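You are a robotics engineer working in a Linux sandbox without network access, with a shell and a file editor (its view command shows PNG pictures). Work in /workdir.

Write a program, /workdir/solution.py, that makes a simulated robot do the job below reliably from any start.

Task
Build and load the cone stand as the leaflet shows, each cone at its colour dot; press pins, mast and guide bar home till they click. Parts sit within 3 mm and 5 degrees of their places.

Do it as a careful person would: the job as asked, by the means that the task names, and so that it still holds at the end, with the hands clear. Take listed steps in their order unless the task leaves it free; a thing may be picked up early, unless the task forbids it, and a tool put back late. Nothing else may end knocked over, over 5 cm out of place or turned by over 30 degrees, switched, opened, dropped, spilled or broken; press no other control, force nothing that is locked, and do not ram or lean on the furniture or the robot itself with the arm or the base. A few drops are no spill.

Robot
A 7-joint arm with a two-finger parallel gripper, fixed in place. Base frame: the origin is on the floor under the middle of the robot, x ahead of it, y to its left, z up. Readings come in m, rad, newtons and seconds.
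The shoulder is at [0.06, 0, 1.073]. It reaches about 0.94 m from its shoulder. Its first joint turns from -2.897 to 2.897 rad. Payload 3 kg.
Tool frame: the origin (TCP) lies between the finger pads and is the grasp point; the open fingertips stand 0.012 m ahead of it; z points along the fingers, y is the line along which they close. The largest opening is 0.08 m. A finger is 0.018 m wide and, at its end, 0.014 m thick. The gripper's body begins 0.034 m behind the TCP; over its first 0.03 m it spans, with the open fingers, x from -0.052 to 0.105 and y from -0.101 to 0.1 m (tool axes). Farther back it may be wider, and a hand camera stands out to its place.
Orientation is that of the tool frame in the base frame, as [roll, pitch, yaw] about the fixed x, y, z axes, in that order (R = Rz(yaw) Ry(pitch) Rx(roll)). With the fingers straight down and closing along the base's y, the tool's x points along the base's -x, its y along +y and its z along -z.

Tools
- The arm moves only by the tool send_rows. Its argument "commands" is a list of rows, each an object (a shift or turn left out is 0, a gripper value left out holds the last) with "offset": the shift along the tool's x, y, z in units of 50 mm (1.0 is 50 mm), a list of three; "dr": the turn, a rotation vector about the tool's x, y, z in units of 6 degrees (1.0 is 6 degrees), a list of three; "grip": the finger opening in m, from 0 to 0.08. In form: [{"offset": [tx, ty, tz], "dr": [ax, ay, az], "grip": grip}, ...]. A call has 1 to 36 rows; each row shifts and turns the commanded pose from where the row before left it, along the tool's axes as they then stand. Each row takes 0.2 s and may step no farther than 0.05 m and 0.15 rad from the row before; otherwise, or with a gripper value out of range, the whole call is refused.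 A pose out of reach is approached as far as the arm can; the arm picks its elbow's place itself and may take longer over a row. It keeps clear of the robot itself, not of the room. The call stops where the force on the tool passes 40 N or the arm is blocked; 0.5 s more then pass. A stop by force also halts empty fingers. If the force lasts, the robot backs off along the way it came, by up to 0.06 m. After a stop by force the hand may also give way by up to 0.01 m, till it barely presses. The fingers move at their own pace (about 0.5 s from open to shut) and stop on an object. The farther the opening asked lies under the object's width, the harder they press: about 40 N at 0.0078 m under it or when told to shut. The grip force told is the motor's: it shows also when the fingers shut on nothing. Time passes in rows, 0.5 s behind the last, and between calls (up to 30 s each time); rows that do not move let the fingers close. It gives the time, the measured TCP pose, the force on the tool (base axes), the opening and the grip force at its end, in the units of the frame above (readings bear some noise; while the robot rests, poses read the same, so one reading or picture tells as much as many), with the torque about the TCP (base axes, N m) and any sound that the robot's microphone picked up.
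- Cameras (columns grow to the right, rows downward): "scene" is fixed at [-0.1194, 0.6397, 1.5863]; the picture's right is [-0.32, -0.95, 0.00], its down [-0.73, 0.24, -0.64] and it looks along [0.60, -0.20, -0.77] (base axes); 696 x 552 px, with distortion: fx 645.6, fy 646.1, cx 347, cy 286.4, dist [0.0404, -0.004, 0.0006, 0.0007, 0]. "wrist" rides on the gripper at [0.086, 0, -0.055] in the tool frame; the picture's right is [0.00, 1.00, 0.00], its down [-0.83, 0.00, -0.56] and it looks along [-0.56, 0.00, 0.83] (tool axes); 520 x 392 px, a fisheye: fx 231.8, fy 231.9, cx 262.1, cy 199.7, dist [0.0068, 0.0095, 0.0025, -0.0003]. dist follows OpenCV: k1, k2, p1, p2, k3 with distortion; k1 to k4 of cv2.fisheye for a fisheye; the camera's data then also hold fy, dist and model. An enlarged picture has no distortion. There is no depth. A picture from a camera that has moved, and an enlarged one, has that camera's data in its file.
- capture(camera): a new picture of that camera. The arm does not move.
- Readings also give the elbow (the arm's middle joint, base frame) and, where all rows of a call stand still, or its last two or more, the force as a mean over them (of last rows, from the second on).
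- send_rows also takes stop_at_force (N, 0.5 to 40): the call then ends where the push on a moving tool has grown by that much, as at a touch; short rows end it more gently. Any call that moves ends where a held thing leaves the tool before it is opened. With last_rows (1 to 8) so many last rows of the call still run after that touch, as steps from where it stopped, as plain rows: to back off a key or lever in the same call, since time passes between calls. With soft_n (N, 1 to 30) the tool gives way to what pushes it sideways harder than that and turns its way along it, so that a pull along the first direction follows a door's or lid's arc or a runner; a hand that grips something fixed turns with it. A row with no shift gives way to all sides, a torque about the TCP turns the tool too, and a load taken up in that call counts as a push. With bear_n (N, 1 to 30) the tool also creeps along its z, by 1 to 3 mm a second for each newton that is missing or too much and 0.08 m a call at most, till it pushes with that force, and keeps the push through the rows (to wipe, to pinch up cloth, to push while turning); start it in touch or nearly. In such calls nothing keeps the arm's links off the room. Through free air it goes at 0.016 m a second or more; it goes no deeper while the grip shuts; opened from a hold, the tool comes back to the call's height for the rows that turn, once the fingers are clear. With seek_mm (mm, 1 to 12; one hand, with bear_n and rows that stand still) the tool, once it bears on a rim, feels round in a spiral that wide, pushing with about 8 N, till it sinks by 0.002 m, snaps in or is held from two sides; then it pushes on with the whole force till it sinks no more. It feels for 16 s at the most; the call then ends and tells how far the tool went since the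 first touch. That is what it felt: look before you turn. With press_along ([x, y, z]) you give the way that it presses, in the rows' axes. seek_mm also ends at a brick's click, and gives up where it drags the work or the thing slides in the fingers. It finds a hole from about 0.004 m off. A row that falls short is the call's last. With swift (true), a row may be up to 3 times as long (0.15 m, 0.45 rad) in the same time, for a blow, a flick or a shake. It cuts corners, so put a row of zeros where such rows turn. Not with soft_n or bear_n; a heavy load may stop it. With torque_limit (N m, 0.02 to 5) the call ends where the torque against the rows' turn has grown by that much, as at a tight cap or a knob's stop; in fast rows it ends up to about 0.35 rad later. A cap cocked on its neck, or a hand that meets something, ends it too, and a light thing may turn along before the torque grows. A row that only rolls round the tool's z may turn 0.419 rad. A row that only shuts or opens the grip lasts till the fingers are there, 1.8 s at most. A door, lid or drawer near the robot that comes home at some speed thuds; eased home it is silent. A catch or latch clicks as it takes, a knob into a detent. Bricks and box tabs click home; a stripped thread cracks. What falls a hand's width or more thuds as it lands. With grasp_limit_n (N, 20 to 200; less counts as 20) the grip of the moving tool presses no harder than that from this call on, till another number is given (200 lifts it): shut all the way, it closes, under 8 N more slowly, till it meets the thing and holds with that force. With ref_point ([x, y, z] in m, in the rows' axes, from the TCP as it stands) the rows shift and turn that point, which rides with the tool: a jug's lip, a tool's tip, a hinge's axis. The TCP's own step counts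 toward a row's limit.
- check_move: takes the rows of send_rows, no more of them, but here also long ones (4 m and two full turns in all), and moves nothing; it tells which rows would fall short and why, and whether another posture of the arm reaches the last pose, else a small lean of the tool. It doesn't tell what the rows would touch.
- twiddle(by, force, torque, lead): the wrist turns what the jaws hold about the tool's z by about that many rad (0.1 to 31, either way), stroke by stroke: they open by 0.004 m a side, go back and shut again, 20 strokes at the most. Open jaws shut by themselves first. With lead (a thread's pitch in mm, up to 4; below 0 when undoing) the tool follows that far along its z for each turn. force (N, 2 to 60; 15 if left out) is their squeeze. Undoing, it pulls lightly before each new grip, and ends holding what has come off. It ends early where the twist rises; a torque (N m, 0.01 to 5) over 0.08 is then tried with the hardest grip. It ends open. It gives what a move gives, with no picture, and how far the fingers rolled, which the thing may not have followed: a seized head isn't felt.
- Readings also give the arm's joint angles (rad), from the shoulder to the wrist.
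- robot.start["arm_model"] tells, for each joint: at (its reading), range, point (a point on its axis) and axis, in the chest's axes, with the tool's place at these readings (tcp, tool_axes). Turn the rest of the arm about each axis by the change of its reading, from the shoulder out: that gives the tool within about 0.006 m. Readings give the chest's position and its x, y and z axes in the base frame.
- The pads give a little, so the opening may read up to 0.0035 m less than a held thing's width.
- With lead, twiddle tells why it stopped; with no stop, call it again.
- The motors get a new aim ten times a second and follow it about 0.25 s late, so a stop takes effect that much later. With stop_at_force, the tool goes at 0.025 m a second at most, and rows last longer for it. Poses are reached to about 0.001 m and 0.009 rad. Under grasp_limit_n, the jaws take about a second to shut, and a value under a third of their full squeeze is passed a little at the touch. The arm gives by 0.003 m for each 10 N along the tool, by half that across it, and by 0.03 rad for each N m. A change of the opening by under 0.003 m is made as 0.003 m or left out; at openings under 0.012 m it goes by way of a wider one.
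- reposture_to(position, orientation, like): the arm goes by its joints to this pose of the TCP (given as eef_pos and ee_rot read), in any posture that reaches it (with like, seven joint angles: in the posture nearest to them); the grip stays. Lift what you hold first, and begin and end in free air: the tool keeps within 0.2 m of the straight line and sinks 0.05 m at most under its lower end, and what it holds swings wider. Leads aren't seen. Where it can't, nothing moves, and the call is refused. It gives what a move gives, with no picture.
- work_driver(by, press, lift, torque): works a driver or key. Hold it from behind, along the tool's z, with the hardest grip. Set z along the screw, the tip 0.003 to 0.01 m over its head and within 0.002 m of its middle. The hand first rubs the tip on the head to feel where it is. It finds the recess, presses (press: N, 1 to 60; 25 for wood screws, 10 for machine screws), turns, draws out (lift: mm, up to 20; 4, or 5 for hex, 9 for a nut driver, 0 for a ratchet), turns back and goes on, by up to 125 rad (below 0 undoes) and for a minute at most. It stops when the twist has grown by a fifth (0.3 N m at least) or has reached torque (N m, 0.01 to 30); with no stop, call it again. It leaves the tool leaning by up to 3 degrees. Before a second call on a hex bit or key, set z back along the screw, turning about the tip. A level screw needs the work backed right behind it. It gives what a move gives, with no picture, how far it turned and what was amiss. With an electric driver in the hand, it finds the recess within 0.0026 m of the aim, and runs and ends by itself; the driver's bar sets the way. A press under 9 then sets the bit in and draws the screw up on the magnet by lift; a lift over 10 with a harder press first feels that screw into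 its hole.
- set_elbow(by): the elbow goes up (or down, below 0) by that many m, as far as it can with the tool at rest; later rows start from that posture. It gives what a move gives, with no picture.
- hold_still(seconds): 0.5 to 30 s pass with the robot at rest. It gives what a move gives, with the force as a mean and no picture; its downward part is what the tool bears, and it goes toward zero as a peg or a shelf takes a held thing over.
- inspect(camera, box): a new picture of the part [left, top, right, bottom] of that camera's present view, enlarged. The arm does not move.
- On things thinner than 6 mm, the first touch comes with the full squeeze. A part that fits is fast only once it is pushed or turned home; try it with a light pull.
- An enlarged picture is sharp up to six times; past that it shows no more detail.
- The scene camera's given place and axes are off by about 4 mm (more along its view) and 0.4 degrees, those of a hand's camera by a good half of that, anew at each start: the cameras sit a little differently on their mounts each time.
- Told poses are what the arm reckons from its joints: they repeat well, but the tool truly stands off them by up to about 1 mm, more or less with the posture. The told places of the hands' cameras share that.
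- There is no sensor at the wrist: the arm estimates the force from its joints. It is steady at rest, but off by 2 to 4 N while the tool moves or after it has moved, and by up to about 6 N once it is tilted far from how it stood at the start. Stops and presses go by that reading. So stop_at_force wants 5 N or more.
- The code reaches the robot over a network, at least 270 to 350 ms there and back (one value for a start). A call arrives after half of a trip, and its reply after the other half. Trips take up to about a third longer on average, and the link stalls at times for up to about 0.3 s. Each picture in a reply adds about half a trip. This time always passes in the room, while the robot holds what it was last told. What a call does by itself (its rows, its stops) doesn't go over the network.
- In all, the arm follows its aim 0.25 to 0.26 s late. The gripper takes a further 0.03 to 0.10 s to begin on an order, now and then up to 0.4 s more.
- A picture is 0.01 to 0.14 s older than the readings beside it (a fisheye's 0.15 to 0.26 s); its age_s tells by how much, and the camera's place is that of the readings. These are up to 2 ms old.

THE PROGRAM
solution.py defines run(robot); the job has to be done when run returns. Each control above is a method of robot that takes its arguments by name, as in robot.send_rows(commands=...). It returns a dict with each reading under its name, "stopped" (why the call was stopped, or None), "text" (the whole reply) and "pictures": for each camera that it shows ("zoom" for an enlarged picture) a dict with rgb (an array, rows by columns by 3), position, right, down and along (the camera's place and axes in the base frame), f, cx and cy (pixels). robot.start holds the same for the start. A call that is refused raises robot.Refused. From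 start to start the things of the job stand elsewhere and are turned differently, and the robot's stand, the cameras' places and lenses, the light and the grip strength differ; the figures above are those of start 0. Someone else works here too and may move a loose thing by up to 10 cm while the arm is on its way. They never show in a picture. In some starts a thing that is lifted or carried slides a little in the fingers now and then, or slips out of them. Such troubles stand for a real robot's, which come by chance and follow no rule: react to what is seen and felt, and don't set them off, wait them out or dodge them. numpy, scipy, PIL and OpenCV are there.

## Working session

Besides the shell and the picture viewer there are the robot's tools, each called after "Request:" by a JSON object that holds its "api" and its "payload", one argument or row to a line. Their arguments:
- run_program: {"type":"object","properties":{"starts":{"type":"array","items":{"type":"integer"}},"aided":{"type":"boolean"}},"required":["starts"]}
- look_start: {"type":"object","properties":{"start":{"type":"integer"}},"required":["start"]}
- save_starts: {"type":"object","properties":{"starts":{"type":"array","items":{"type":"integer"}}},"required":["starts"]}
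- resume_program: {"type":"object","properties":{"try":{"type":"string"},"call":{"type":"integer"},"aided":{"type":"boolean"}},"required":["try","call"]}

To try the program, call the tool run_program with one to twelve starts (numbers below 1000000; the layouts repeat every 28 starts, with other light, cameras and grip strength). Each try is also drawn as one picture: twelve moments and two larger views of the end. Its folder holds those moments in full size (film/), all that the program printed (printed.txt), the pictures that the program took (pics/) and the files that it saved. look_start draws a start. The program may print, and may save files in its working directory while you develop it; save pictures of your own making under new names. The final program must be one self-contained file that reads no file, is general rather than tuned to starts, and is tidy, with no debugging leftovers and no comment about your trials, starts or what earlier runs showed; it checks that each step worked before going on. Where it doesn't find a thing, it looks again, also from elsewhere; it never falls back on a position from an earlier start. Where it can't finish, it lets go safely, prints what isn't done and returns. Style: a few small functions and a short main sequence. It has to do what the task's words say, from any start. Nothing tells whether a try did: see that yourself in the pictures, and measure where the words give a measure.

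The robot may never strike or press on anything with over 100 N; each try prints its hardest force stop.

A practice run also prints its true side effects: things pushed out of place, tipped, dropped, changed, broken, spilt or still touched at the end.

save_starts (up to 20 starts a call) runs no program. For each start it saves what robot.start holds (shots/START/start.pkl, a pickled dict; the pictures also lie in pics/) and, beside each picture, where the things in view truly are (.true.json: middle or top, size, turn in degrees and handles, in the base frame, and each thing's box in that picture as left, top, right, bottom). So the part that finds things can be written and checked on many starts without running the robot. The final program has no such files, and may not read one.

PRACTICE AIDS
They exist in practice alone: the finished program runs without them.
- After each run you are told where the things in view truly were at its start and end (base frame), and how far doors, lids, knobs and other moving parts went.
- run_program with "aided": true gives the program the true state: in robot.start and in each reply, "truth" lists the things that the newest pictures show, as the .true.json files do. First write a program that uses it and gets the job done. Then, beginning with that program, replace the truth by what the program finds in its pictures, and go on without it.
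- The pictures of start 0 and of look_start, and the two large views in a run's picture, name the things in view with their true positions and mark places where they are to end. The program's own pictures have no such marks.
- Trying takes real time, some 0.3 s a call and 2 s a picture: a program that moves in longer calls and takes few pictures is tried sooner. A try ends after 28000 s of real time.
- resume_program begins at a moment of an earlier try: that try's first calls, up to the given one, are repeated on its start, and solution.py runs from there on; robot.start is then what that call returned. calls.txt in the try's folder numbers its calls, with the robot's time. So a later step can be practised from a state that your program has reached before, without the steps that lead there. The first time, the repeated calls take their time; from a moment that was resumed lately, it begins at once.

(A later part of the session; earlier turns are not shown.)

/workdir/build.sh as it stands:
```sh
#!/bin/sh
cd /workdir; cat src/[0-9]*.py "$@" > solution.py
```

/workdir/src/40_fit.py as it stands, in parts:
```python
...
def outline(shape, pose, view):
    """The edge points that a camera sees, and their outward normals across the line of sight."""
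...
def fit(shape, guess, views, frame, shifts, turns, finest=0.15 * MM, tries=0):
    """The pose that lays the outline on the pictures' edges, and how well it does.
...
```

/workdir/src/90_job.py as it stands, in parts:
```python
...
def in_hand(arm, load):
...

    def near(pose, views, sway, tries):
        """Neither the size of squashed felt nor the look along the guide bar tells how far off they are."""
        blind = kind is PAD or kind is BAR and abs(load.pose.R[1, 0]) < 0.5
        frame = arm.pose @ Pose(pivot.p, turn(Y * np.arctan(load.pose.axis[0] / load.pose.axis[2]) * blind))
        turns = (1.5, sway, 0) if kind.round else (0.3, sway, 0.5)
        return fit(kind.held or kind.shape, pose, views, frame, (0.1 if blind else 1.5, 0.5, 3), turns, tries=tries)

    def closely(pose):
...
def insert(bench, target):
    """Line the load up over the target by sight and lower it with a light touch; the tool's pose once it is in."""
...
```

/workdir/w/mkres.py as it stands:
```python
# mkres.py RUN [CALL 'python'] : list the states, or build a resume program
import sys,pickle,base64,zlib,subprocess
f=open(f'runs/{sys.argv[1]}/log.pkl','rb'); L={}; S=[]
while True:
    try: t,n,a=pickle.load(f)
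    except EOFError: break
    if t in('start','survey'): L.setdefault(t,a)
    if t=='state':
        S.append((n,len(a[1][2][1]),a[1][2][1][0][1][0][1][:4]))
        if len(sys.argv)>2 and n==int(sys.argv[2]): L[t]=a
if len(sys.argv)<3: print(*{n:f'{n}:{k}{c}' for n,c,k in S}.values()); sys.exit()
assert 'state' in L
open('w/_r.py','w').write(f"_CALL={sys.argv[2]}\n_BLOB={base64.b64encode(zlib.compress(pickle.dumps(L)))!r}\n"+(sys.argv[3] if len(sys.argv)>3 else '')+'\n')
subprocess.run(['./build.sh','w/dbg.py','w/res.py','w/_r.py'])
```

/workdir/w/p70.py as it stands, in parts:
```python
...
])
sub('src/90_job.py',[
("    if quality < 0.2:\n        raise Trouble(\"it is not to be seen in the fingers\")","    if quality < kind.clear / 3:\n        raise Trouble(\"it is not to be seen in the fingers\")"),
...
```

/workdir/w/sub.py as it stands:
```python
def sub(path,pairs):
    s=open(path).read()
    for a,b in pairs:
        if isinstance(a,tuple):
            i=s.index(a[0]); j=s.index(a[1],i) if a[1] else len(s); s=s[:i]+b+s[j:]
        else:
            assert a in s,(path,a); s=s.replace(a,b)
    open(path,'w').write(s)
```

View /workdir/w/a.png

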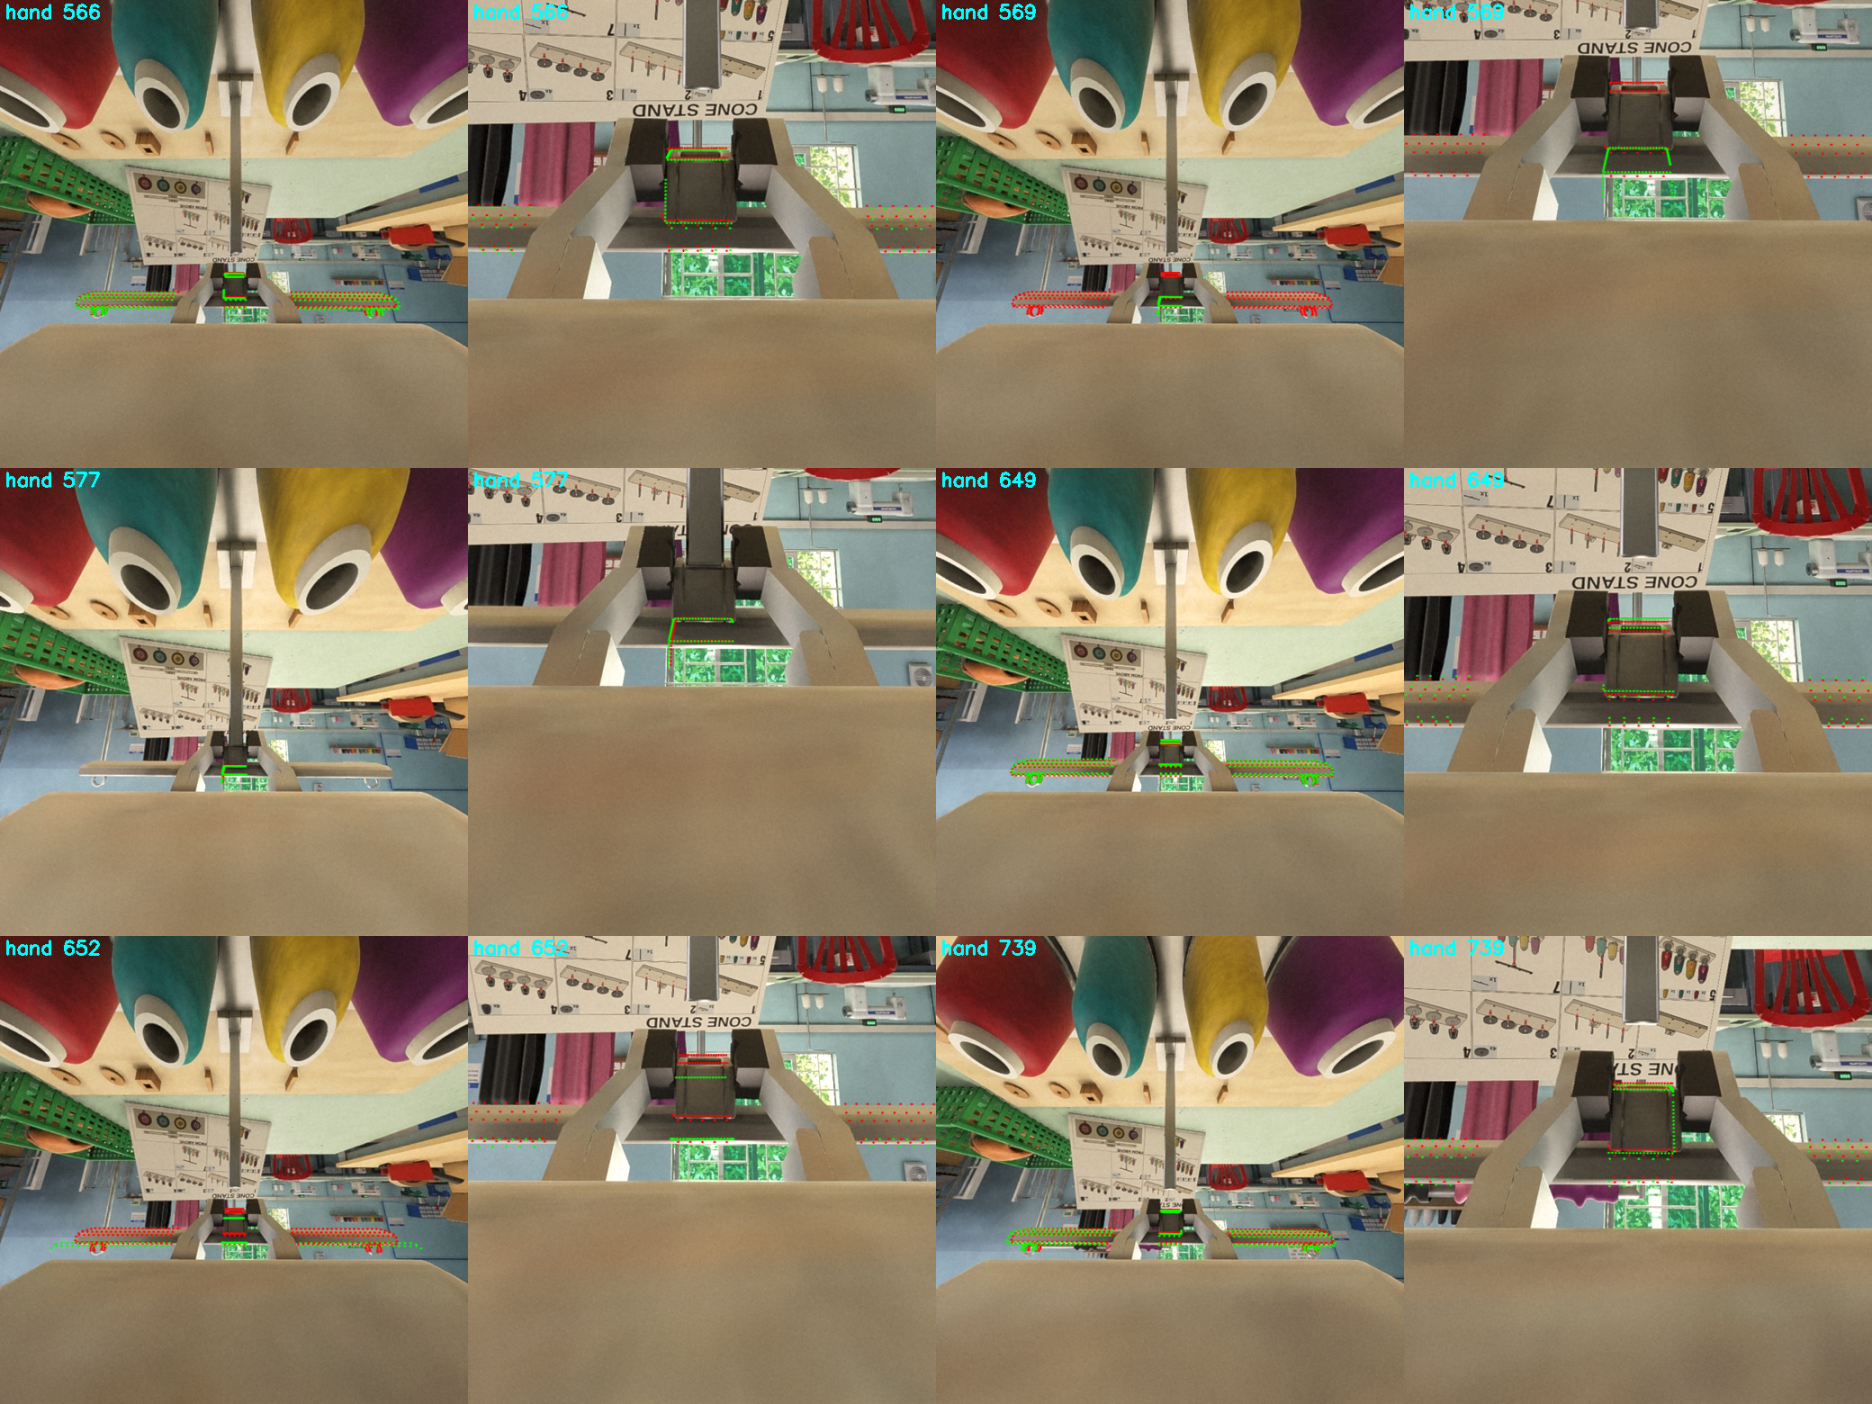

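```bash
cd /workdir; cat > w/p71.py <<'E'
import sys; sys.path.insert(0,'w')
from sub import sub
sub('src/90_job.py',[
("""        return fit(kind.held or kind.shape, pose, views, frame, (0.1 if blind else 1.5, 0.5, 3), turns, tries=tries)
""","""        pose, quality = fit(kind.held or kind.shape, pose, views, frame, (0.1 if blind else 1.5, 0.5, 3), turns, tries=tries)
        return pose, quality * min(1.25 * shown(pose, views) / shown(arm.pose @ load.pose, views), 1)
"""),
("""    def near(pose, views, sway, tries):
""","""    def shown(pose, views):
        return 1 + sum(len(outline(kind.shape, pose, view)[0]) for view in views)

    def near(pose, views, sway, tries):
"""),
])
E
python3 w/p71.py; python3 w/mkres.py 040_start119 2>&1 | tail -1; python3 w/mkres.py 037_start113 261 'def _HOOK(b): b.suspects=[p for p in b.loose if p.kind is BAR]; b.search()'; cat w/res.py
```

```text
472:purp6 487:purp5 499:yell4 511:yell3 524:mast2 551:guid1 634:guid1 724:guid1 748:guid1 774:guid1

def _warm(x):
    t,d=x
    if t=='view':
        v=View.__new__(View); v.__dict__.update(d); v.told=Pose(*d['told']); v.pose=Pose(*d['pose']); v.rgb=cv2.imdecode(d['rgb'],1); v.hidden=np.unpackbits(d['hidden'])[:d['shape'][0]*d['shape'][1]].reshape(d['shape']); v.blurs={}; return v
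    if t=='pose': return Pose(*d)
    if t=='part': return Part({k.name:k for k in COUNTS}[d[0]],Pose(*d[1:]))
    if t=='list': return [_warm(y) for y in d]
    return d
def _jobs(b,fitted,jobs):
    K={k.name:k for k in COUNTS}; b.fitted={(p.kind,min(range(5),key=lambda i:np.linalg.norm(b.target(p.kind,i).middle-p.middle))):p for p in fitted}
    rank=lambda j:[PIN.shape is j[0].shape,j[0] is PAD,j[0] is HOLDER,j[0] in CONES,j[0] is MAST,j[0] is BAR].index(True)
    b.leaflet=sorted(list(b.fitted)+[(K[k],i) for k,i in jobs],key=rank)
def run(robot):
    import base64,zlib
    L={t:_warm(a) for t,a in pickle.loads(zlib.decompress(base64.b64decode(_BLOB))).items()}
    spy=_Spy(robot); spy.start=L['start'][0]; _N[0]=_CALL; _RNG[0]=np.random.default_rng(_SEED[0]); _LEFT[0]=_MOST
    def restore(b):
        b.loose,fitted,jobs,b.posts,b.arm.mount,b.base,b.stations,b.arm.offset,b.arm.pose,b.arm.clicked,b.suspects=L['state']
        _jobs(b,fitted,jobs); b.furniture=L['start'][1]
        views=L['survey'][0]; b.first_sight=[tints(v,b.base) for v in views]
        keep('survey',views,b.base); keep('start',*L['start'])
        b.arm.reading=robot.start if 'eef_pos' in robot.start else spy.hold_still(seconds=0.5)
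        _HOOK(b)
    Bench.take_stock=restore
    try: _run(spy)
    except Exception: print(traceback.format_exc()[-900:])
def _HOOK(b): pass
```

Request:
{"api": "resume_program", "payload": {
  "try": "037_start113",
  "call": 261,
  "aided": true
}}

```text
start 113: the program ran to its end; ended at 887 s after 197 calls; force stops 0; side effects: none; picture: runs/041_start113/film.png
truly, at the start (base frame, m): felt pad middle [0.739, 0.414, 0.76], turned -45.0 degrees; cone holder middle [0.453, 0.374, 0.769], turned -165.0 degrees; overlock cone middle [0.215, 0.735, 0.804], turned -110.0 degrees; felt pad middle [0.804, 0.349, 0.76], turned -45.0 degrees; cone holder middle [0.511, 0.332, 0.769], turned -148.0 degrees; overlock cone middle [0.366, 0.73, 0.804], turned 131.0 degrees; felt pad middle [0.675, 0.35, 0.76], turned -45.0 degrees; cone holder middle [0.632, 0.277, 0.769], turned 80.0 degrees; overlock cone middle [0.318, 0.663, 0.804], turned -136.0 degrees; felt pad middle [0.74, 0.285, 0.76], turned -45.0 degrees; cone holder middle [0.654, 0.155, 0.769], turned 75.0 degrees; overlock cone middle [0.344, 0.854, 0.804], turned -123.0 degrees; spool pin middle [0.315, 0.513, 0.791], turned -45.0 degrees; spool pin middle [0.35, 0.477, 0.791], turned -45.0 degrees; spool pin middle [0.385, 0.442, 0.791], turned -45.0 degrees; spool pin middle [0.421, 0.407, 0.791], turned -45.0 degrees
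truly, at the end (base frame, m): felt pad middle [0.509, 0.462, 0.775], turned 5.0 degrees; overlock cone middle [0.399, 0.57, 0.834], turned -121.0 degrees; felt pad middle [0.564, 0.406, 0.775], turned -99.0 degrees; overlock cone middle [0.454, 0.516, 0.834], turned 160.0 degrees; felt pad middle [0.454, 0.516, 0.775], turned -1.0 degrees; overlock cone middle [0.509, 0.461, 0.834], turned -162.0 degrees; felt pad middle [0.399, 0.572, 0.775], turned 15.0 degrees; overlock cone middle [0.564, 0.406, 0.834], turned -53.0 degrees; guide mast middle [0.523, 0.53, 0.86], turned -45.0 degrees; thread guide bar middle [0.523, 0.53, 0.967], turned 135.0 degrees; cone stand base middle [0.493, 0.501, 0.765], turned -45.0 degrees; cone stand kit board middle [0.491, 0.499, 0.757], turned -45.0 degrees
The stand is built and loaded.
```

```bash
cd /workdir; cat runs/041_start113/notes.txt | grep -v press | cut -c1-200 | (head -14; echo ...; tail -22)
```

```text
[293] found 
      guid(-23,181,-23|166^8) -> guid(-24,186,-19|113^10) 0.42 
      guid(-23,188,-21|4^-169) -> guid(-24,186,-19|113^-171) 0.41
[293] PICK guid(-24,186,-20|113^10) cost 6.74 rise 11 -80 17
[296] doubt q 0.54
[300] pick q 0.50 [ 1.  -0.2  1.5] 0.3006
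[303] grip 0.0191 28.1 [ 0.3 -0.5 -3.1]
[306] hand q 0.37 0.37 [ 0.2  0.7 -0.5] [ 0.2  0.7 -0.5] [ 0.1 -0.3  0.1] 0.0191 28.0
[312] check q 0.39 [ 0.8  0.3 -0.4] [ 56.4   0.  -10.1]
[312] PICK teal(-238,8,33|0^-24) cost 0.00 rise 0 115 0
[314] pick q 0.71 [-1.  -0.4 -0. ] 0.4714
[317] grip 0.0451 28.3 [-0.1  0.3  0.3]
[319] hand q 0.66 0.66 [-0.3  0.9 -0. ] [ 0.5 -0.1 -0. ] [ 0.7  0.5 -0. ] 0.0451 27.8
[321] down -0.7 of 0.0 [-0.3  1.3] [-0.5, -0.2, 4.1] False 90 1
...
```

```bash
cd /workdir; cat runs/041_start113/notes.txt | grep -v press | cut -c1-200 | tail -18; cp -r src old/src_041
```

```text
[406] check q 0.70 [-0.3  0.6 -0.4] [-0.1  0.2 57.3]
[406] PICK guid(271,0,-15|100^90) cost 9.19 rise 10 0 55
[409] doubt q 0.33
[413] pick q 0.28 [-0.5  1.2  0.3] 0.8729
[416] grip 0.0191 28.1 [0.2 0.6 0.5]
[423] hand q 0.29 0.29 [-1.7  0.7  0.6] [-1.7  0.7  0.6] [0.3 0.1 0.4] 0.0191 28.4
[428] down 1.7 of 0.0 [-0.1  0.9] [0.1, -0.4, 4.1] False 91 45
[431] check q 0.43 [0.7 0.4 0.9] [-0.  -0.9 57.3]
[431] PICK guid(0,59,200|1^-0) cost 0.23 rise 0 180 1
[434] doubt q 0.52
[438] pick q 0.50 [-0.4 -1.7 -0. ] 0.7783
[441] grip 0.0154 28.0 [0.4 0.1 0.5]
[444] hand q 0.51 0.51 [0.  0.8 0.3] [0.  0.8 0.3] [-0.1 -0.   0.4] 0.0154 28.1
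[449]   STOPPED stopped in row 2: it sank and bears again, or is held from two sides; the commanded pose is now the measured one
[449] seek stopped in row 2: it sank and bears again, or is held from two sides; the commanded pose is now the measured one
[449] down 0.3 of 0.0 [-0.5 -1.3] [0.3, -0.4, 0.5] False -180 1
[453]   HEARD snap
[457] check q 0.46 [ 0.4 -1.6 -0.7] [-0.2  0.2 57.3]
```

```bash
cd /workdir; cat > w/t71.py <<'E'
import glob,re
for f in sorted(glob.glob('runs/0[2-4]*/notes.txt')):
    L=open(f).read().split('\n'); last=''; out=[]
    for i,l in enumerate(L):
        if ' PICK ' in l: last=l.split()[2]; inj=False
        if 'INJECT' in l: inj=True
        if 'TROUBLE' in l:
            nxt=next((m.split()[2] for m in L[i:] if ' PICK ' in m and m.split()[2][:3]==last[:3]),'-')
            out.append(('I ' if inj else '  ')+last+' '+l.split('TROUBLE')[1][:28]+' -> '+nxt)
    end=open(f.replace('notes','printed')).read().strip().split('\n')[-1][:50] if glob.glob(f.replace('notes','printed')) else ''
    if out and f[5:8]>='028': print(f[5:-10],end,*['\n     '+o for o in out[:7]])
E
python3 w/t71.py
```

```text
035_start61 Stopped (felt pad: it does not sit right; it is no 
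       pin(-35,-102,21|0^158)  the arm was stopped on its  -> pin(-84,-102,21|0^71) 
       felt(235,129,-11|0^-116)  it does not sit right -> - 
       felt(235,129,-11|0^-116)  it is not in sight and with -> - 
       felt(235,129,-11|0^-116)  it is not in sight and with -> - 
       felt(235,129,-11|0^-116)  it is not in sight and with -> - 
       felt(235,129,-11|0^-116)  it is not in sight and with -> - 
       felt(235,129,-11|0^-116)  it is not in sight and with -> -
035_start64 The stand is built and loaded. 
       felt(236,39,-11|0^72)  it has slipped from the fin -> felt(328,39,-11|0^91) 
       guid(-29,135,-9|0^-0)  the arm was stopped on its  -> guid(213,-120,-9|0^-0)
035_start66 The stand is built and loaded. 
       pin(-134,-102,21|0^178)  the arm was stopped on its  -> pin(-46,-53,-1|65^62) 
       felt(328,38,-11|0^-30)  the arm was stopped on its  -> felt(327,38,-11|0^-8) 
       felt(328,128,-11|0^93)  the arm was stopped on its  -> felt(327,128,-11|0^-8)
035_start67 Stopped (holder: it does not sit right; it is not  
       red(-388,41,29|0^-180)  it does not sit right -> - 
       red(-388,41,29|0^-180)  it is not in sight and with -> - 
       red(-388,41,29|0^-180)  it is not in sight and with -> - 
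       red(-388,41,29|0^-180)  it is not in sight and with -> - 
       red(-388,41,29|0^-180)  it is not in sight and with -> - 
       red(-388,41,29|0^-180)  it is not in sight and with -> -
035_start68 The stand is built and loaded. 
       felt(236,129,-11|0^-111)  it has slipped from the fin -> felt(234,128,-11|0^177) 
       felt(234,128,-11|0^177)  it has slipped from the fin -> felt(235,128,-11|0^176) 
       felt(235,128,-11|0^176)  it has slipped from the fin -> felt(234,127,-11|0^-173) 
       felt(328,129,-11|0^-61)  it does not sit right -> - 
       hold(76,-94,-2|0^105)  the arm was stopped on its  -> hold(73,-93,-2|0^-115) 
       guid(211,-121,-9|0^0)  it does not go in -> guid(211,-118,-9|0^1)
035_start69 Stopped (guide bar: it is not in sight and within  
       guid(-30,135,-9|0^0)  it is not where it was put -> - 
       mast(166,129,83|0^-168)  it is not in sight and with -> - 
       mast(166,129,83|0^-168)  it is not in sight and with -> - 
       mast(166,129,83|0^-168)  it is not in sight and with -> - 
       mast(166,129,83|0^-168)  it is not in sight and with -> - 
       mast(166,129,83|0^-168)  it is not in sight and with -> -
035_start85 Stopped (felt pad: it does not sit right; it is no 
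       felt(328,39,-11|0^81)  it does not sit right -> felt(-117,-0,4|0^-108) 
       felt(-117,-0,4|0^-108)  it does not sit right -> felt(-116,0,4|0^158) 
       felt(235,129,-11|0^-18)  it does not sit right -> - 
       felt(235,129,-11|0^-18)  it is not in sight and with -> - 
       felt(235,129,-11|0^-18)  it is not in sight and with -> - 
       felt(235,129,-11|0^-18)  it is not in sight and with -> - 
       felt(235,129,-11|0^-18)  it is not in sight and with -> -
035_start86 The stand is built and loaded. 
       pin(-35,-102,21|0^127)  it does not sit right -> pin(-84,-102,21|0^170) 
       pin(-84,-102,21|0^170)  it does not sit right -> - 
       hold(288,-31,-2|0^-165)  it is no longer where it wa -> hold(224,-64,-2|0^-153)
036_start114 The stand is built and loaded. 
       pin(-134,-101,21|0^177)  the arm was stopped on its  -> pin(-135,-101,21|0^-148) 
       pin(-84,-102,21|0^165)  the arm was stopped on its  -> pin(-85,-101,21|0^153) 
       felt(236,129,-11|0^-109)  the arm was stopped on its  -> felt(235,128,-11|0^126) 
       felt(235,128,-11|0^126)  it has slipped from the fin -> felt(218,112,-11|16^-142) 
       hold(-423,-206,-24|86^-89)  the fingers shut on nothing -> hold(288,-31,-2|0^-152)
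036_start61 The stand is built and loaded. 
       red(-327,16,33|0^137)  the arm was stopped on its  -> red(-329,15,33|0^-32)
036_start69 The stand is built and loaded. 
       felt(328,129,-11|0^-67)  the arm was stopped on its  -> felt(327,131,-11|0^-170) 
       felt(327,131,-11|0^-170)  the arm was stopped on its  -> felt(328,130,-11|0^-134) 
       purp(-352,15,33|0^-0)  the arm was stopped on its  -> purp(-352,14,33|0^0)
036_start85 The stand is built and loaded. 
       hold(359,-114,-2|0^-73)  it is no longer where it wa -> hold(315,-43,-2|0^109)
037_start112 The stand is built and loaded. 
     I yell(-208,44,33|0^7)  the arm was stopped on its  -> yell(-208,45,33|0^-129)
037_start113 Stopped (guide bar: it is not in sight and within  
     I guid(-18,157,-9|0^5)  the arm was stopped on its  -> - 
     I teal(-238,8,33|0^-24)  the arm was stopped on its  -> teal(-77,8,81|45^11) 
     I red(-355,161,33|0^10)  the arm was stopped on its  -> red(-282,142,33|0^-37) 
     I red(-282,142,33|0^-37)  the arm was stopped on its  -> red(-310,75,2|95^-146) 
       mast(166,128,83|0^166)  it is not in sight and with -> - 
       mast(166,128,83|0^166)  it is not in sight and with -> - 
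       mast(166,128,83|0^166)  it is not in sight and with -> -
037_start115 The stand is built and loaded. 
     I guid(-29,135,-9|0^-0)  the arm was stopped on its  -> guid(-29,136,-9|0^-0) 
     I guid(-29,136,-9|0^-0)  the arm was stopped on its  -> guid(-27,133,-9|0^178) 
     I guid(-27,133,-9|0^178)  the arm was stopped on its  -> guid(-27,133,-9|0^178) 
     I guid(-27,133,-9|0^178)  the arm was stopped on its  -> guid(-26,134,-9|0^178)
037_start116 The stand is built and loaded. 
     I hold(298,-55,-2|0^3)  the arm was stopped on its  -> hold(379,-138,-2|0^-141) 
       hold(379,-138,-2|0^-141)  it is no longer where it wa -> hold(333,-62,-2|0^-141) 
     I hold(333,-62,-2|0^-141)  the arm was stopped on its  -> hold(176,-86,-2|0^-87) 
     I hold(176,-86,-2|0^-87)  the arm was stopped on its  -> hold(175,-87,-2|0^158) 
     I hold(335,-23,-6|97^74)  the arm was stopped on its  -> hold(334,-24,-6|97^74) 
       yell(-235,74,33|0^154)  the arm was stopped on its  -> yell(-233,75,33|0^-122)
037_start118 Stopped (guide bar: it is not in sight and within  
     I pin(-35,-102,21|0^99)  the arm was stopped on its  -> pin(38,74,-6|73^-114) 
       pin(38,74,-6|73^-114)  it is not in sight and with -> pin(38,74,-6|73^-113) 
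       pin(38,74,-6|73^-113)  it is not in sight and with -> pin(38,74,-6|73^-113) 
       hold(105,-84,-2|0^-180)  it is no longer where it wa -> hold(181,-84,-2|0^-180) 
       guid(-29,135,-9|0^-0)  the arm was stopped on its  -> guid(-30,128,-7|22^-180) 
       guid(-39,131,-10|27^180)  it is no longer where it wa -> - 
       yell(-238,4,33|0^180)  the arm was stopped on its  -> yell(-238,5,33|0^-180)
037_start119 Stopped (guide bar: it is not in sight and within  
     I guid(-30,135,-9|0^0)  the arm was stopped on its  -> guid(-31,135,-9|0^0) 
     I guid(-31,135,-9|0^0)  the arm was stopped on its  -> guid(-31,134,-9|0^0) 
     I guid(-31,134,-9|0^0)  the arm was stopped on its  -> guid(-31,160,-22|21^-1) 
     I purp(-373,-87,33|0^65)  the arm was stopped on its  -> purp(-372,-88,33|0^41) 
       mast(166,129,83|0^141)  it is not in sight and with -> - 
       mast(166,129,83|0^141)  it is not in sight and with -> - 
       mast(166,129,83|0^141)  it is not in sight and with -> -
037_start121 The stand is built and loaded. 
     I felt(236,129,-11|0^49)  the arm was stopped on its  -> felt(228,121,-8|23^-144) 
     I felt(228,121,-8|23^-144)  the arm was stopped on its  -> felt(225,122,-8|21^-144) 
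     I hold(434,-102,-16|98^-4)  the arm was stopped on its  -> hold(435,-101,-16|98^-5) 
     I guid(-29,135,-9|0^-1)  the arm was stopped on its  -> guid(-21,128,-9|0^-5) 
       mast(166,128,83|0^-129)  the arm was stopped on its  -> mast(165,129,84|0^-94)
037_start122 Stopped (pin: it does not go in; the arm was stopp 
     I pin(-35,-102,20|0^-151)  the arm was stopped on its  -> pin(-134,-102,20|0^-178) 
     I pin(-134,-102,20|0^-178)  the arm was stopped on its  -> pin(36,-1,4|90^-147) 
       pin(332,-30,-18|90^0)  it does not go in -> pin(338,-33,-18|90^180) 
       pin(119,3,26|6^58)  the arm was stopped on its  -> pin(117,0,27|3^-81)
038_start122 Stopped (red cone: the arm was stopped on its way; 
       pin(330,-29,-18|90^0)  the fingers shut on nothing -> pin(331,-81,-18|90^-1) 
       teal(-279,-128,33|0^179)  the arm was stopped on its  -> teal(-201,-95,33|0^179) 
       red(-320,115,33|0^180)  the arm was stopped on its  -> - 
       red(-320,115,33|0^180)  it is not in sight and with -> - 
       red(-320,115,33|0^180)  it is not in sight and with -> - 
       red(-320,115,33|0^180)  it is not in sight and with -> - 
       red(-320,115,33|0^180)  it is not in sight and with -> -
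040_start119 The stand is built and loaded. 
       guid(211,-31,-15|101^46)  there is no room to set it  -> guid(213,-34,-15|101^-134) 
       guid(213,-34,-15|101^-134)  it does not go in -> guid(217,-38,-14|92^-134)
```

```bash
cd /workdir; ./build.sh w/dbg.py; python3 -c "import ast;ast.parse(open('solution.py').read())"; cat w/ev.py
```

```text
# ev.py RUN... : the troubles and what followed
import sys,glob,re
for pre in sys.argv[1:]:
  for d in sorted(glob.glob(f'runs/{pre}*')):
    L=open(d+'/notes.txt').read().replace(' \n      ','\n@').split('\n'); print('==',d[5:],open(d+'/printed.txt').read()[-60:].strip()); pick=''; seen=set(); odd=False
    for l in L:
        if 'PICK' in l:
            pick=l; m=re.search(r'\|(\d+)\^.*cost (\S+)',l); odd=int(m[1])>3 or float(m[2])>3
            if odd: print('  ',l)
        elif 'INJECT' in l or 'left the tool' in l: print('  ',pick.split(' cost')[0] if not odd else '',re.sub(r'\s+',' ',l)[:45])
        elif l.startswith('@'):
            q=float(l.split()[-1]); key=re.sub(r'\d\b','',l.split('->')[1].split('^')[0])
            if q>0.28 and key not in seen: print('        ',l[1:])
            seen.add(key)
        elif 'TROUBLE' in l and 'stopped on' not in l: print('  ',l[:60])
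        elif ('STOPPED' in l and 'injected' not in l and 'sank' not in l) or 'REACH' in l: print('  ',l[:110])
        elif odd and re.search(r'\] (pick|grip|hand|down|check|seek)',l): print('      ',l[:125])
```

Request:
{"api": "run_program", "payload": {
  "starts": [140,142,143,144,145,146,147,148,151,152],
  "aided": true
}}

```text
start 140: the program ran to its end; ended at 720 s after 381 calls; force stops 0; side effects: none; picture: runs/042_start140/film.png
truly, at the start (base frame, m): felt pad middle [0.739, 0.414, 0.76], turned -45.0 degrees; cone holder middle [0.623, 0.316, 0.769], turned -141.0 degrees; overlock cone middle [0.234, 0.712, 0.804], turned -45.0 degrees; felt pad middle [0.804, 0.349, 0.76], turned -45.0 degrees; cone holder middle [0.537, 0.318, 0.769], turned 0.0 degrees; overlock cone middle [0.365, 0.667, 0.804], turned -132.0 degrees; felt pad middle [0.675, 0.35, 0.76], turned -45.0 degrees; cone holder middle [0.634, 0.25, 0.769], turned -162.0 degrees; overlock cone middle [0.236, 0.584, 0.804], turned 112.0 degrees; felt pad middle [0.74, 0.285, 0.76], turned -45.0 degrees; cone holder middle [0.46, 0.341, 0.769], turned -146.0 degrees; overlock cone middle [0.3, 0.774, 0.804], turned -45.0 degrees; spool pin middle [0.315, 0.513, 0.791], turned -45.0 degrees; spool pin middle [0.35, 0.477, 0.791], turned -45.0 degrees; spool pin middle [0.385, 0.442, 0.791], turned -45.0 degrees; spool pin middle [0.421, 0.407, 0.791], turned -45.0 degrees
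truly, at the end (base frame, m): felt pad middle [0.509, 0.461, 0.775], turned -44.0 degrees; overlock cone middle [0.399, 0.571, 0.834], turned -67.0 degrees; felt pad middle [0.564, 0.406, 0.775], turned 3.0 degrees; overlock cone middle [0.454, 0.516, 0.834], turned -101.0 degrees; felt pad middle [0.454, 0.517, 0.775], turned 0.0 degrees; overlock cone middle [0.509, 0.461, 0.834], turned 85.0 degrees; felt pad middle [0.398, 0.571, 0.775], turned 9.0 degrees; overlock cone middle [0.565, 0.406, 0.834], turned -122.0 degrees; guide mast middle [0.523, 0.53, 0.86], turned -45.0 degrees; thread guide bar middle [0.523, 0.53, 0.967], turned -44.0 degrees; cone stand base middle [0.493, 0.5, 0.765], turned -45.0 degrees; cone stand kit board middle [0.491, 0.499, 0.757], turned -45.0 degrees
The stand is built and loaded.

start 142: the program ran to its end; ended at 656 s after 331 calls; force stops 0; side effects: none; picture: runs/042_start142/film.png
truly, at the start (base frame, m): felt pad middle [0.633, 0.378, 0.76], turned -45.0 degrees; cone holder middle [0.509, 0.173, 0.769], turned 164.0 degrees; overlock cone middle [0.107, 0.688, 0.804], turned 47.0 degrees; felt pad middle [0.698, 0.313, 0.76], turned -45.0 degrees; cone holder middle [0.489, 0.25, 0.769], turned -46.0 degrees; overlock cone middle [0.25, 0.694, 0.804], turned -168.0 degrees; felt pad middle [0.569, 0.315, 0.76], turned -45.0 degrees; cone holder middle [0.557, 0.228, 0.769], turned -167.0 degrees; overlock cone middle [0.071, 0.581, 0.804], turned -53.0 degrees; felt pad middle [0.634, 0.25, 0.76], turned -45.0 degrees; cone holder middle [0.316, 0.278, 0.764], turned 122.0 degrees; overlock cone middle [0.177, 0.762, 0.804], turned 49.0 degrees; spool pin middle [0.209, 0.477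, 0.791], turned -45.0 degrees; spool pin middle [0.244, 0.442, 0.791], turned -45.0 degrees; spool pin middle [0.279, 0.407, 0.791], turned -45.0 degrees; spool pin middle [0.315, 0.371, 0.791], turned -45.0 degrees
truly, at the end (base frame, m): felt pad middle [0.458, 0.371, 0.775], turned -164.0 degrees; overlock cone middle [0.294, 0.536, 0.834], turned 53.0 degrees; felt pad middle [0.403, 0.425, 0.775], turned 68.0 degrees; overlock cone middle [0.348, 0.482, 0.834], turned -179.0 degrees; felt pad middle [0.347, 0.481, 0.775], turned 2.0 degrees; overlock cone middle [0.403, 0.427, 0.834], turned -45.0 degrees; felt pad middle [0.293, 0.537, 0.775], turned 15.0 degrees; overlock cone middle [0.459, 0.371, 0.834], turned 10.0 degrees; guide mast middle [0.416, 0.495, 0.86], turned 135.0 degrees; thread guide bar middle [0.416, 0.495, 0.967], turned -46.0 degrees; cone stand base middle [0.387, 0.465, 0.765], turned -45.0 degrees; cone stand kit board middle [0.385, 0.463, 0.757], turned -45.0 degrees
The stand is built and loaded.

start 143: the program ran to its end; ended at 592 s after 312 calls; force stops 0; side effects: none; picture: runs/042_start143/film.png
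truly, at the start (base frame, m): felt pad middle [0.704, 0.378, 0.76], turned -45.0 degrees; cone holder middle [0.486, 0.276, 0.769], turned 11.0 degrees; overlock cone middle [0.129, 0.667, 0.804], turned 50.0 degrees; felt pad middle [0.769, 0.313, 0.76], turned -45.0 degrees; cone holder middle [0.584, 0.222, 0.769], turned -120.0 degrees; overlock cone middle [0.302, 0.646, 0.804], turned -48.0 degrees; felt pad middle [0.64, 0.315, 0.76], turned -45.0 degrees; cone holder middle [0.559, 0.295, 0.769], turned 137.0 degrees; overlock cone middle [0.2, 0.535, 0.804], turned 152.0 degrees; felt pad middle [0.705, 0.25, 0.76], turned -45.0 degrees; cone holder middle [0.535, 0.139, 0.765], turned -56.0 degrees; overlock cone middle [0.258, 0.786, 0.804], turned 133.0 degrees; spool pin middle [0.279, 0.477, 0.791], turned -45.0 degrees; spool pin middle [0.315, 0.442, 0.791], turned -45.0 degrees; spool pin middle [0.35, 0.407, 0.791], turned -45.0 degrees; spool pin middle [0.385, 0.371, 0.791], turned -45.0 degrees
truly, at the end (base frame, m): felt pad middle [0.474, 0.425, 0.775], turned -112.0 degrees; overlock cone middle [0.364, 0.537, 0.834], turned 32.0 degrees; felt pad middle [0.529, 0.371, 0.775], turned -38.0 degrees; overlock cone middle [0.418, 0.482, 0.834], turned -24.0 degrees; felt pad middle [0.419, 0.481, 0.775], turned 0.0 degrees; overlock cone middle [0.474, 0.426, 0.834], turned 120.0 degrees; felt pad middle [0.363, 0.536, 0.775], turned 15.0 degrees; overlock cone middle [0.53, 0.371, 0.834], turned 64.0 degrees; guide mast middle [0.487, 0.494, 0.86], turned 135.0 degrees; thread guide bar middle [0.487, 0.494, 0.967], turned -44.0 degrees; cone stand base middle [0.458, 0.465, 0.765], turned -45.0 degrees; cone stand kit board middle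 [0.456, 0.463, 0.757], turned -45.0 degrees
The stand is built and loaded.

start 144: the program ran to its end; ended at 659 s after 329 calls; force stops 0; side effects: none; picture: runs/042_start144/film.png
truly, at the start (base frame, m): felt pad middle [0.597, 0.414, 0.76], turned -45.0 degrees; cone holder middle [0.314, 0.365, 0.769], turned 27.0 degrees; overlock cone middle [0.119, 0.735, 0.804], turned 66.0 degrees; felt pad middle [0.662, 0.349, 0.76], turned -45.0 degrees; cone holder middle [0.403, 0.304, 0.769], turned -45.0 degrees; overlock cone middle [0.226, 0.707, 0.804], turned -45.0 degrees; felt pad middle [0.534, 0.35, 0.76], turned -45.0 degrees; cone holder middle [0.512, 0.239, 0.769], turned 116.0 degrees; overlock cone middle [0.159, 0.6, 0.804], turned -140.0 degrees; felt pad middle [0.599, 0.285, 0.76], turned -45.0 degrees; cone holder middle [0.51, 0.124, 0.769], turned -92.0 degrees; overlock cone middle [0.25, 0.813, 0.804], turned 26.0 degrees; spool pin middle [0.173, 0.513, 0.791], turned -45.0 degrees; spool pin middle [0.209, 0.477, 0.791], turned -45.0 degrees; spool pin middle [0.244, 0.442, 0.791], turned -45.0 degrees; spool pin middle [0.279, 0.407, 0.791], turned -45.0 degrees
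truly, at the end (base frame, m): felt pad middle [0.424, 0.407, 0.775], turned -82.0 degrees; cone holder middle [0.424, 0.406, 0.799], turned 50.0 degrees; overlock cone middle [0.258, 0.572, 0.834], turned 74.0 degrees; felt pad middle [0.368, 0.461, 0.775], turned 20.0 degrees; overlock cone middle [0.314, 0.517, 0.834], turned -36.0 degrees; felt pad middle [0.313, 0.516, 0.775], turned -5.0 degrees; overlock cone middle [0.368, 0.461, 0.834], turned -163.0 degrees; felt pad middle [0.257, 0.571, 0.775], turned 44.0 degrees; overlock cone middle [0.423, 0.408, 0.834], turned 37.0 degrees; guide mast middle [0.381, 0.53, 0.86], turned 135.0 degrees; thread guide bar middle [0.381, 0.53, 0.967], turned -45.0 degrees; cone stand base middle [0.352, 0.501, 0.765], turned -45.0 degrees; cone stand kit board middle [0.35, 0.499, 0.757], turned -45.0 degrees
The stand is built and loaded.

start 145: the program ran to its end; ended at 757 s after 399 calls; force stops 0; side effects: none; picture: runs/042_start145/film.png
truly, at the start (base frame, m): felt pad middle [0.703, 0.449, 0.76], turned -45.0 degrees; cone holder middle [0.486, 0.353, 0.769], turned 55.0 degrees; overlock cone middle [0.15, 0.636, 0.804], turned 92.0 degrees; felt pad middle [0.769, 0.384, 0.76], turned -45.0 degrees; cone holder middle [0.682, 0.526, 0.769], turned -67.0 degrees; overlock cone middle [0.332, 0.743, 0.804], turned -45.0 degrees; felt pad middle [0.64, 0.385, 0.76], turned -45.0 degrees; cone holder middle [0.565, 0.312, 0.769], turned -171.0 degrees; overlock cone middle [0.257, 0.684, 0.804], turned -46.0 degrees; felt pad middle [0.705, 0.32, 0.76], turned -45.0 degrees; cone holder middle [0.415, 0.404, 0.769], turned 82.0 degrees; overlock cone middle [0.225, 0.766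, 0.804], turned -52.0 degrees; spool pin middle [0.279, 0.548, 0.791], turned -45.0 degrees; spool pin middle [0.315, 0.513, 0.791], turned -45.0 degrees; spool pin middle [0.35, 0.477, 0.791], turned -45.0 degrees; spool pin middle [0.385, 0.442, 0.791], turned -45.0 degrees
truly, at the end (base frame, m): felt pad middle [0.473, 0.497, 0.775], turned -141.0 degrees; overlock cone middle [0.363, 0.607, 0.834], turned 73.0 degrees; felt pad middle [0.529, 0.441, 0.775], turned -59.0 degrees; cone holder middle [0.529, 0.441, 0.799], turned -78.0 degrees; overlock cone middle [0.419, 0.552, 0.834], turned -9.0 degrees; felt pad middle [0.419, 0.551, 0.775], turned 1.0 degrees; overlock cone middle [0.474, 0.497, 0.834], turned -79.0 degrees; felt pad middle [0.363, 0.607, 0.775], turned 20.0 degrees; overlock cone middle [0.53, 0.442, 0.834], turned -45.0 degrees; guide mast middle [0.487, 0.565, 0.86], turned 135.0 degrees; thread guide bar middle [0.487, 0.565, 0.967], turned -45.0 degrees; cone stand base middle [0.458, 0.536, 0.765], turned -45.0 degrees; cone stand kit board middle [0.456, 0.534, 0.757], turned -45.0 degrees
The stand is built and loaded.

start 146: the program ran to its end; ended at 626 s after 334 calls; force stops 0; side effects: none; picture: runs/042_start146/film.png
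truly, at the start (base frame, m): felt pad middle [0.633, 0.378, 0.76], turned -45.0 degrees; cone holder middle [0.39, 0.32, 0.769], turned 26.0 degrees; overlock cone middle [0.058, 0.676, 0.804], turned -55.0 degrees; felt pad middle [0.698, 0.313, 0.76], turned -45.0 degrees; cone holder middle [0.543, 0.253, 0.769], turned 58.0 degrees; overlock cone middle [0.211, 0.625, 0.804], turned -49.0 degrees; felt pad middle [0.569, 0.315, 0.76], turned -45.0 degrees; cone holder middle [0.426, 0.269, 0.769], turned 156.0 degrees; overlock cone middle [0.153, 0.534, 0.804], turned 54.0 degrees; felt pad middle [0.634, 0.25, 0.76], turned -45.0 degrees; cone holder middle [0.549, 0.088, 0.769], turned 56.0 degrees; overlock cone middle [0.223, 0.795, 0.804], turned -35.0 degrees; spool pin middle [0.209, 0.477, 0.791], turned -45.0 degrees; spool pin middle [0.244, 0.442, 0.791], turned -45.0 degrees; spool pin middle [0.279, 0.407, 0.791], turned -45.0 degrees; spool pin middle [0.315, 0.371, 0.791], turned -45.0 degrees
truly, at the end (base frame, m): felt pad middle [0.458, 0.371, 0.775], turned -165.0 degrees; overlock cone middle [0.293, 0.537, 0.834], turned -37.0 degrees; felt pad middle [0.404, 0.426, 0.775], turned 22.0 degrees; overlock cone middle [0.349, 0.481, 0.834], turned -68.0 degrees; felt pad middle [0.348, 0.481, 0.775], turned -7.0 degrees; overlock cone middle [0.402, 0.425, 0.834], turned 60.0 degrees; felt pad middle [0.293, 0.536, 0.775], turned 11.0 degrees; overlock cone middle [0.458, 0.37, 0.834], turned -118.0 degrees; guide mast middle [0.417, 0.494, 0.86], turned 136.0 degrees; thread guide bar middle [0.417, 0.494, 0.967], turned -45.0 degrees; cone stand base middle [0.387, 0.465, 0.765], turned -45.0 degrees; cone stand kit board middle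 [0.385, 0.463, 0.757], turned -45.0 degrees
The stand is built and loaded.

start 147: the program ran to its end; ended at 670 s after 346 calls; force stops 0; side effects: none; picture: runs/042_start147/film.png
truly, at the start (base frame, m): felt pad middle [0.668, 0.414, 0.76], turned -45.0 degrees; cone holder middle [0.39, 0.37, 0.769], turned -83.0 degrees; overlock cone middle [0.085, 0.691, 0.804], turned 13.0 degrees; felt pad middle [0.733, 0.349, 0.76], turned -45.0 degrees; cone holder middle [0.45, 0.314, 0.769], turned -73.0 degrees; overlock cone middle [0.299, 0.814, 0.804], turned -29.0 degrees; felt pad middle [0.605, 0.35, 0.76], turned -45.0 degrees; cone holder middle [0.562, 0.26, 0.769], turned -3.0 degrees; overlock cone middle [0.222, 0.659, 0.804], turned -21.0 degrees; felt pad middle [0.67, 0.285, 0.76], turned -45.0 degrees; cone holder middle [0.469, 0.248, 0.769], turned 58.0 degrees; overlock cone middle [0.169, 0.781, 0.804], turned -5.0 degrees; spool pin middle [0.244, 0.513, 0.791], turned -45.0 degrees; spool pin middle [0.279, 0.477, 0.791], turned -45.0 degrees; spool pin middle [0.315, 0.442, 0.791], turned -45.0 degrees; spool pin middle [0.35, 0.407, 0.791], turned -45.0 degrees
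truly, at the end (base frame, m): felt pad middle [0.493, 0.406, 0.775], turned -168.0 degrees; overlock cone middle [0.328, 0.572, 0.834], turned -7.0 degrees; felt pad middle [0.438, 0.462, 0.775], turned 30.0 degrees; overlock cone middle [0.383, 0.517, 0.834], turned -16.0 degrees; felt pad middle [0.383, 0.517, 0.775], turned 3.0 degrees; overlock cone middle [0.439, 0.462, 0.834], turned -51.0 degrees; felt pad middle [0.328, 0.572, 0.775], turned 7.0 degrees; overlock cone middle [0.495, 0.406, 0.834], turned -89.0 degrees; guide mast middle [0.452, 0.53, 0.86], turned 135.0 degrees; thread guide bar middle [0.452, 0.53, 0.967], turned -45.0 degrees; cone stand base middle [0.422, 0.501, 0.765], turned -45.0 degrees; cone stand kit board middle [0.421, 0.499, 0.757], turned -45.0 degrees
The stand is built and loaded.

start 148: the program ran to its end; ended at 664 s after 333 calls; force stops 0; side effects: none; picture: runs/042_start148/film.png
truly, at the start (base frame, m): felt pad middle [0.597, 0.414, 0.76], turned -45.0 degrees; cone holder middle [0.335, 0.359, 0.769], turned -144.0 degrees; overlock cone middle [0.094, 0.691, 0.804], turned 151.0 degrees; felt pad middle [0.662, 0.349, 0.76], turned -45.0 degrees; cone holder middle [0.452, 0.315, 0.769], turned 164.0 degrees; overlock cone middle [0.236, 0.682, 0.804], turned -146.0 degrees; felt pad middle [0.534, 0.35, 0.76], turned -45.0 degrees; cone holder middle [0.484, 0.242, 0.769], turned -179.0 degrees; overlock cone middle [0.117, 0.595, 0.804], turned -158.0 degrees; felt pad middle [0.599, 0.285, 0.76], turned -45.0 degrees; cone holder middle [0.563, 0.103, 0.755], turned -55.0 degrees; overlock cone middle [0.124, 0.817, 0.804], turned 155.0 degrees; spool pin middle [0.173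, 0.513, 0.791], turned -45.0 degrees; spool pin middle [0.209, 0.477, 0.791], turned -45.0 degrees; spool pin middle [0.244, 0.442, 0.791], turned -45.0 degrees; spool pin middle [0.279, 0.407, 0.791], turned -45.0 degrees
truly, at the end (base frame, m): felt pad middle [0.423, 0.405, 0.775], turned -114.0 degrees; overlock cone middle [0.258, 0.571, 0.834], turned 165.0 degrees; felt pad middle [0.368, 0.461, 0.775], turned 26.0 degrees; overlock cone middle [0.313, 0.516, 0.834], turned -163.0 degrees; felt pad middle [0.313, 0.517, 0.775], turned -15.0 degrees; overlock cone middle [0.368, 0.461, 0.834], turned -146.0 degrees; felt pad middle [0.258, 0.571, 0.775], turned 14.0 degrees; overlock cone middle [0.423, 0.406, 0.834], turned 144.0 degrees; guide mast middle [0.381, 0.53, 0.86], turned 135.0 degrees; thread guide bar middle [0.381, 0.53, 0.967], turned -45.0 degrees; cone stand base middle [0.352, 0.5, 0.765], turned -45.0 degrees; cone stand kit board middle [0.35, 0.499, 0.757], turned -45.0 degrees
The stand is built and loaded.

start 151: the program ran to its end; ended at 742 s after 380 calls; force stops 0; side effects: none; picture: runs/042_start151/film.png
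truly, at the start (base frame, m): felt pad middle [0.597, 0.414, 0.76], turned -45.0 degrees; cone holder middle [0.353, 0.333, 0.769], turned -103.0 degrees; overlock cone middle [0.04, 0.718, 0.804], turned -145.0 degrees; felt pad middle [0.662, 0.349, 0.76], turned -45.0 degrees; cone holder middle [0.403, 0.304, 0.769], turned -45.0 degrees; overlock cone middle [0.252, 0.721, 0.804], turned 98.0 degrees; felt pad middle [0.534, 0.35, 0.76], turned -45.0 degrees; cone holder middle [0.445, 0.241, 0.769], turned -45.0 degrees; overlock cone middle [0.116, 0.594, 0.804], turned -103.0 degrees; felt pad middle [0.599, 0.285, 0.76], turned -45.0 degrees; cone holder middle [0.509, 0.164, 0.769], turned -22.0 degrees; overlock cone middle [0.094, 0.791, 0.804], turned 144.0 degrees; spool pin middle [0.173, 0.513, 0.791], turned -45.0 degrees; spool pin middle [0.209, 0.477, 0.791], turned -45.0 degrees; spool pin middle [0.244, 0.442, 0.791], turned -45.0 degrees; spool pin middle [0.279, 0.407, 0.791], turned -45.0 degrees
truly, at the end (base frame, m): felt pad middle [0.423, 0.406, 0.775], turned -109.0 degrees; overlock cone middle [0.257, 0.571, 0.834], turned -166.0 degrees; felt pad middle [0.368, 0.461, 0.775], turned 17.0 degrees; overlock cone middle [0.313, 0.516, 0.834], turned 119.0 degrees; felt pad middle [0.313, 0.516, 0.775], turned -9.0 degrees; overlock cone middle [0.368, 0.46, 0.834], turned -130.0 degrees; felt pad middle [0.257, 0.571, 0.775], turned 17.0 degrees; overlock cone middle [0.423, 0.406, 0.834], turned 163.0 degrees; guide mast middle [0.381, 0.53, 0.86], turned 135.0 degrees; thread guide bar middle [0.381, 0.53, 0.967], turned -45.0 degrees; cone stand base middle [0.352, 0.5, 0.765], turned -45.0 degrees; cone stand kit board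 middle [0.35, 0.499, 0.757], turned -45.0 degrees
The stand is built and loaded.

start 152: the program ran to its end; ended at 1349 s after 701 calls; force stops 0; side effects: none; picture: runs/042_start152/film.png
truly, at the start (base frame, m): felt pad middle [0.739, 0.414, 0.76], turned -45.0 degrees; cone holder middle [0.468, 0.369, 0.769], turned -122.0 degrees; overlock cone middle [0.19, 0.716, 0.804], turned 134.0 degrees; felt pad middle [0.804, 0.349, 0.76], turned -45.0 degrees; cone holder middle [0.61, 0.225, 0.769], turned 75.0 degrees; overlock cone middle [0.351, 0.663, 0.804], turned 14.0 degrees; felt pad middle [0.675, 0.35, 0.76], turned -45.0 degrees; cone holder middle [0.643, 0.289, 0.769], turned -2.0 degrees; overlock cone middle [0.263, 0.569, 0.804], turned -168.0 degrees; felt pad middle [0.74, 0.285, 0.76], turned -45.0 degrees; cone holder middle [0.676, 0.185, 0.769], turned 80.0 degrees; overlock cone middle [0.367, 0.771, 0.804], turned 113.0 degrees; spool pin middle [0.315, 0.513, 0.791], turned -45.0 degrees; spool pin middle [0.35, 0.477, 0.791], turned -45.0 degrees; spool pin middle [0.385, 0.442, 0.791], turned -45.0 degrees; spool pin middle [0.421, 0.407, 0.791], turned -45.0 degrees
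truly, at the end (base frame, m): felt pad middle [0.509, 0.461, 0.775], turned 1.0 degrees; overlock cone middle [0.399, 0.572, 0.834], turned 112.0 degrees; felt pad middle [0.564, 0.406, 0.775], turned 18.0 degrees; overlock cone middle [0.454, 0.517, 0.834], turned 29.0 degrees; felt pad middle [0.454, 0.516, 0.775], turned 3.0 degrees; overlock cone middle [0.51, 0.462, 0.834], turned 169.0 degrees; felt pad middle [0.4, 0.572, 0.775], turned 20.0 degrees; overlock cone middle [0.564, 0.407, 0.834], turned 119.0 degrees; guide mast middle [0.523, 0.53, 0.86], turned -45.0 degrees; thread guide bar middle [0.523, 0.53, 0.967], turned -45.0 degrees; cone stand base middle [0.493, 0.5, 0.765], turned -45.0 degrees; cone stand kit board middle [0.492, 0.499, 0.757], turned -45.0 degrees
The stand is built and loaded.
```

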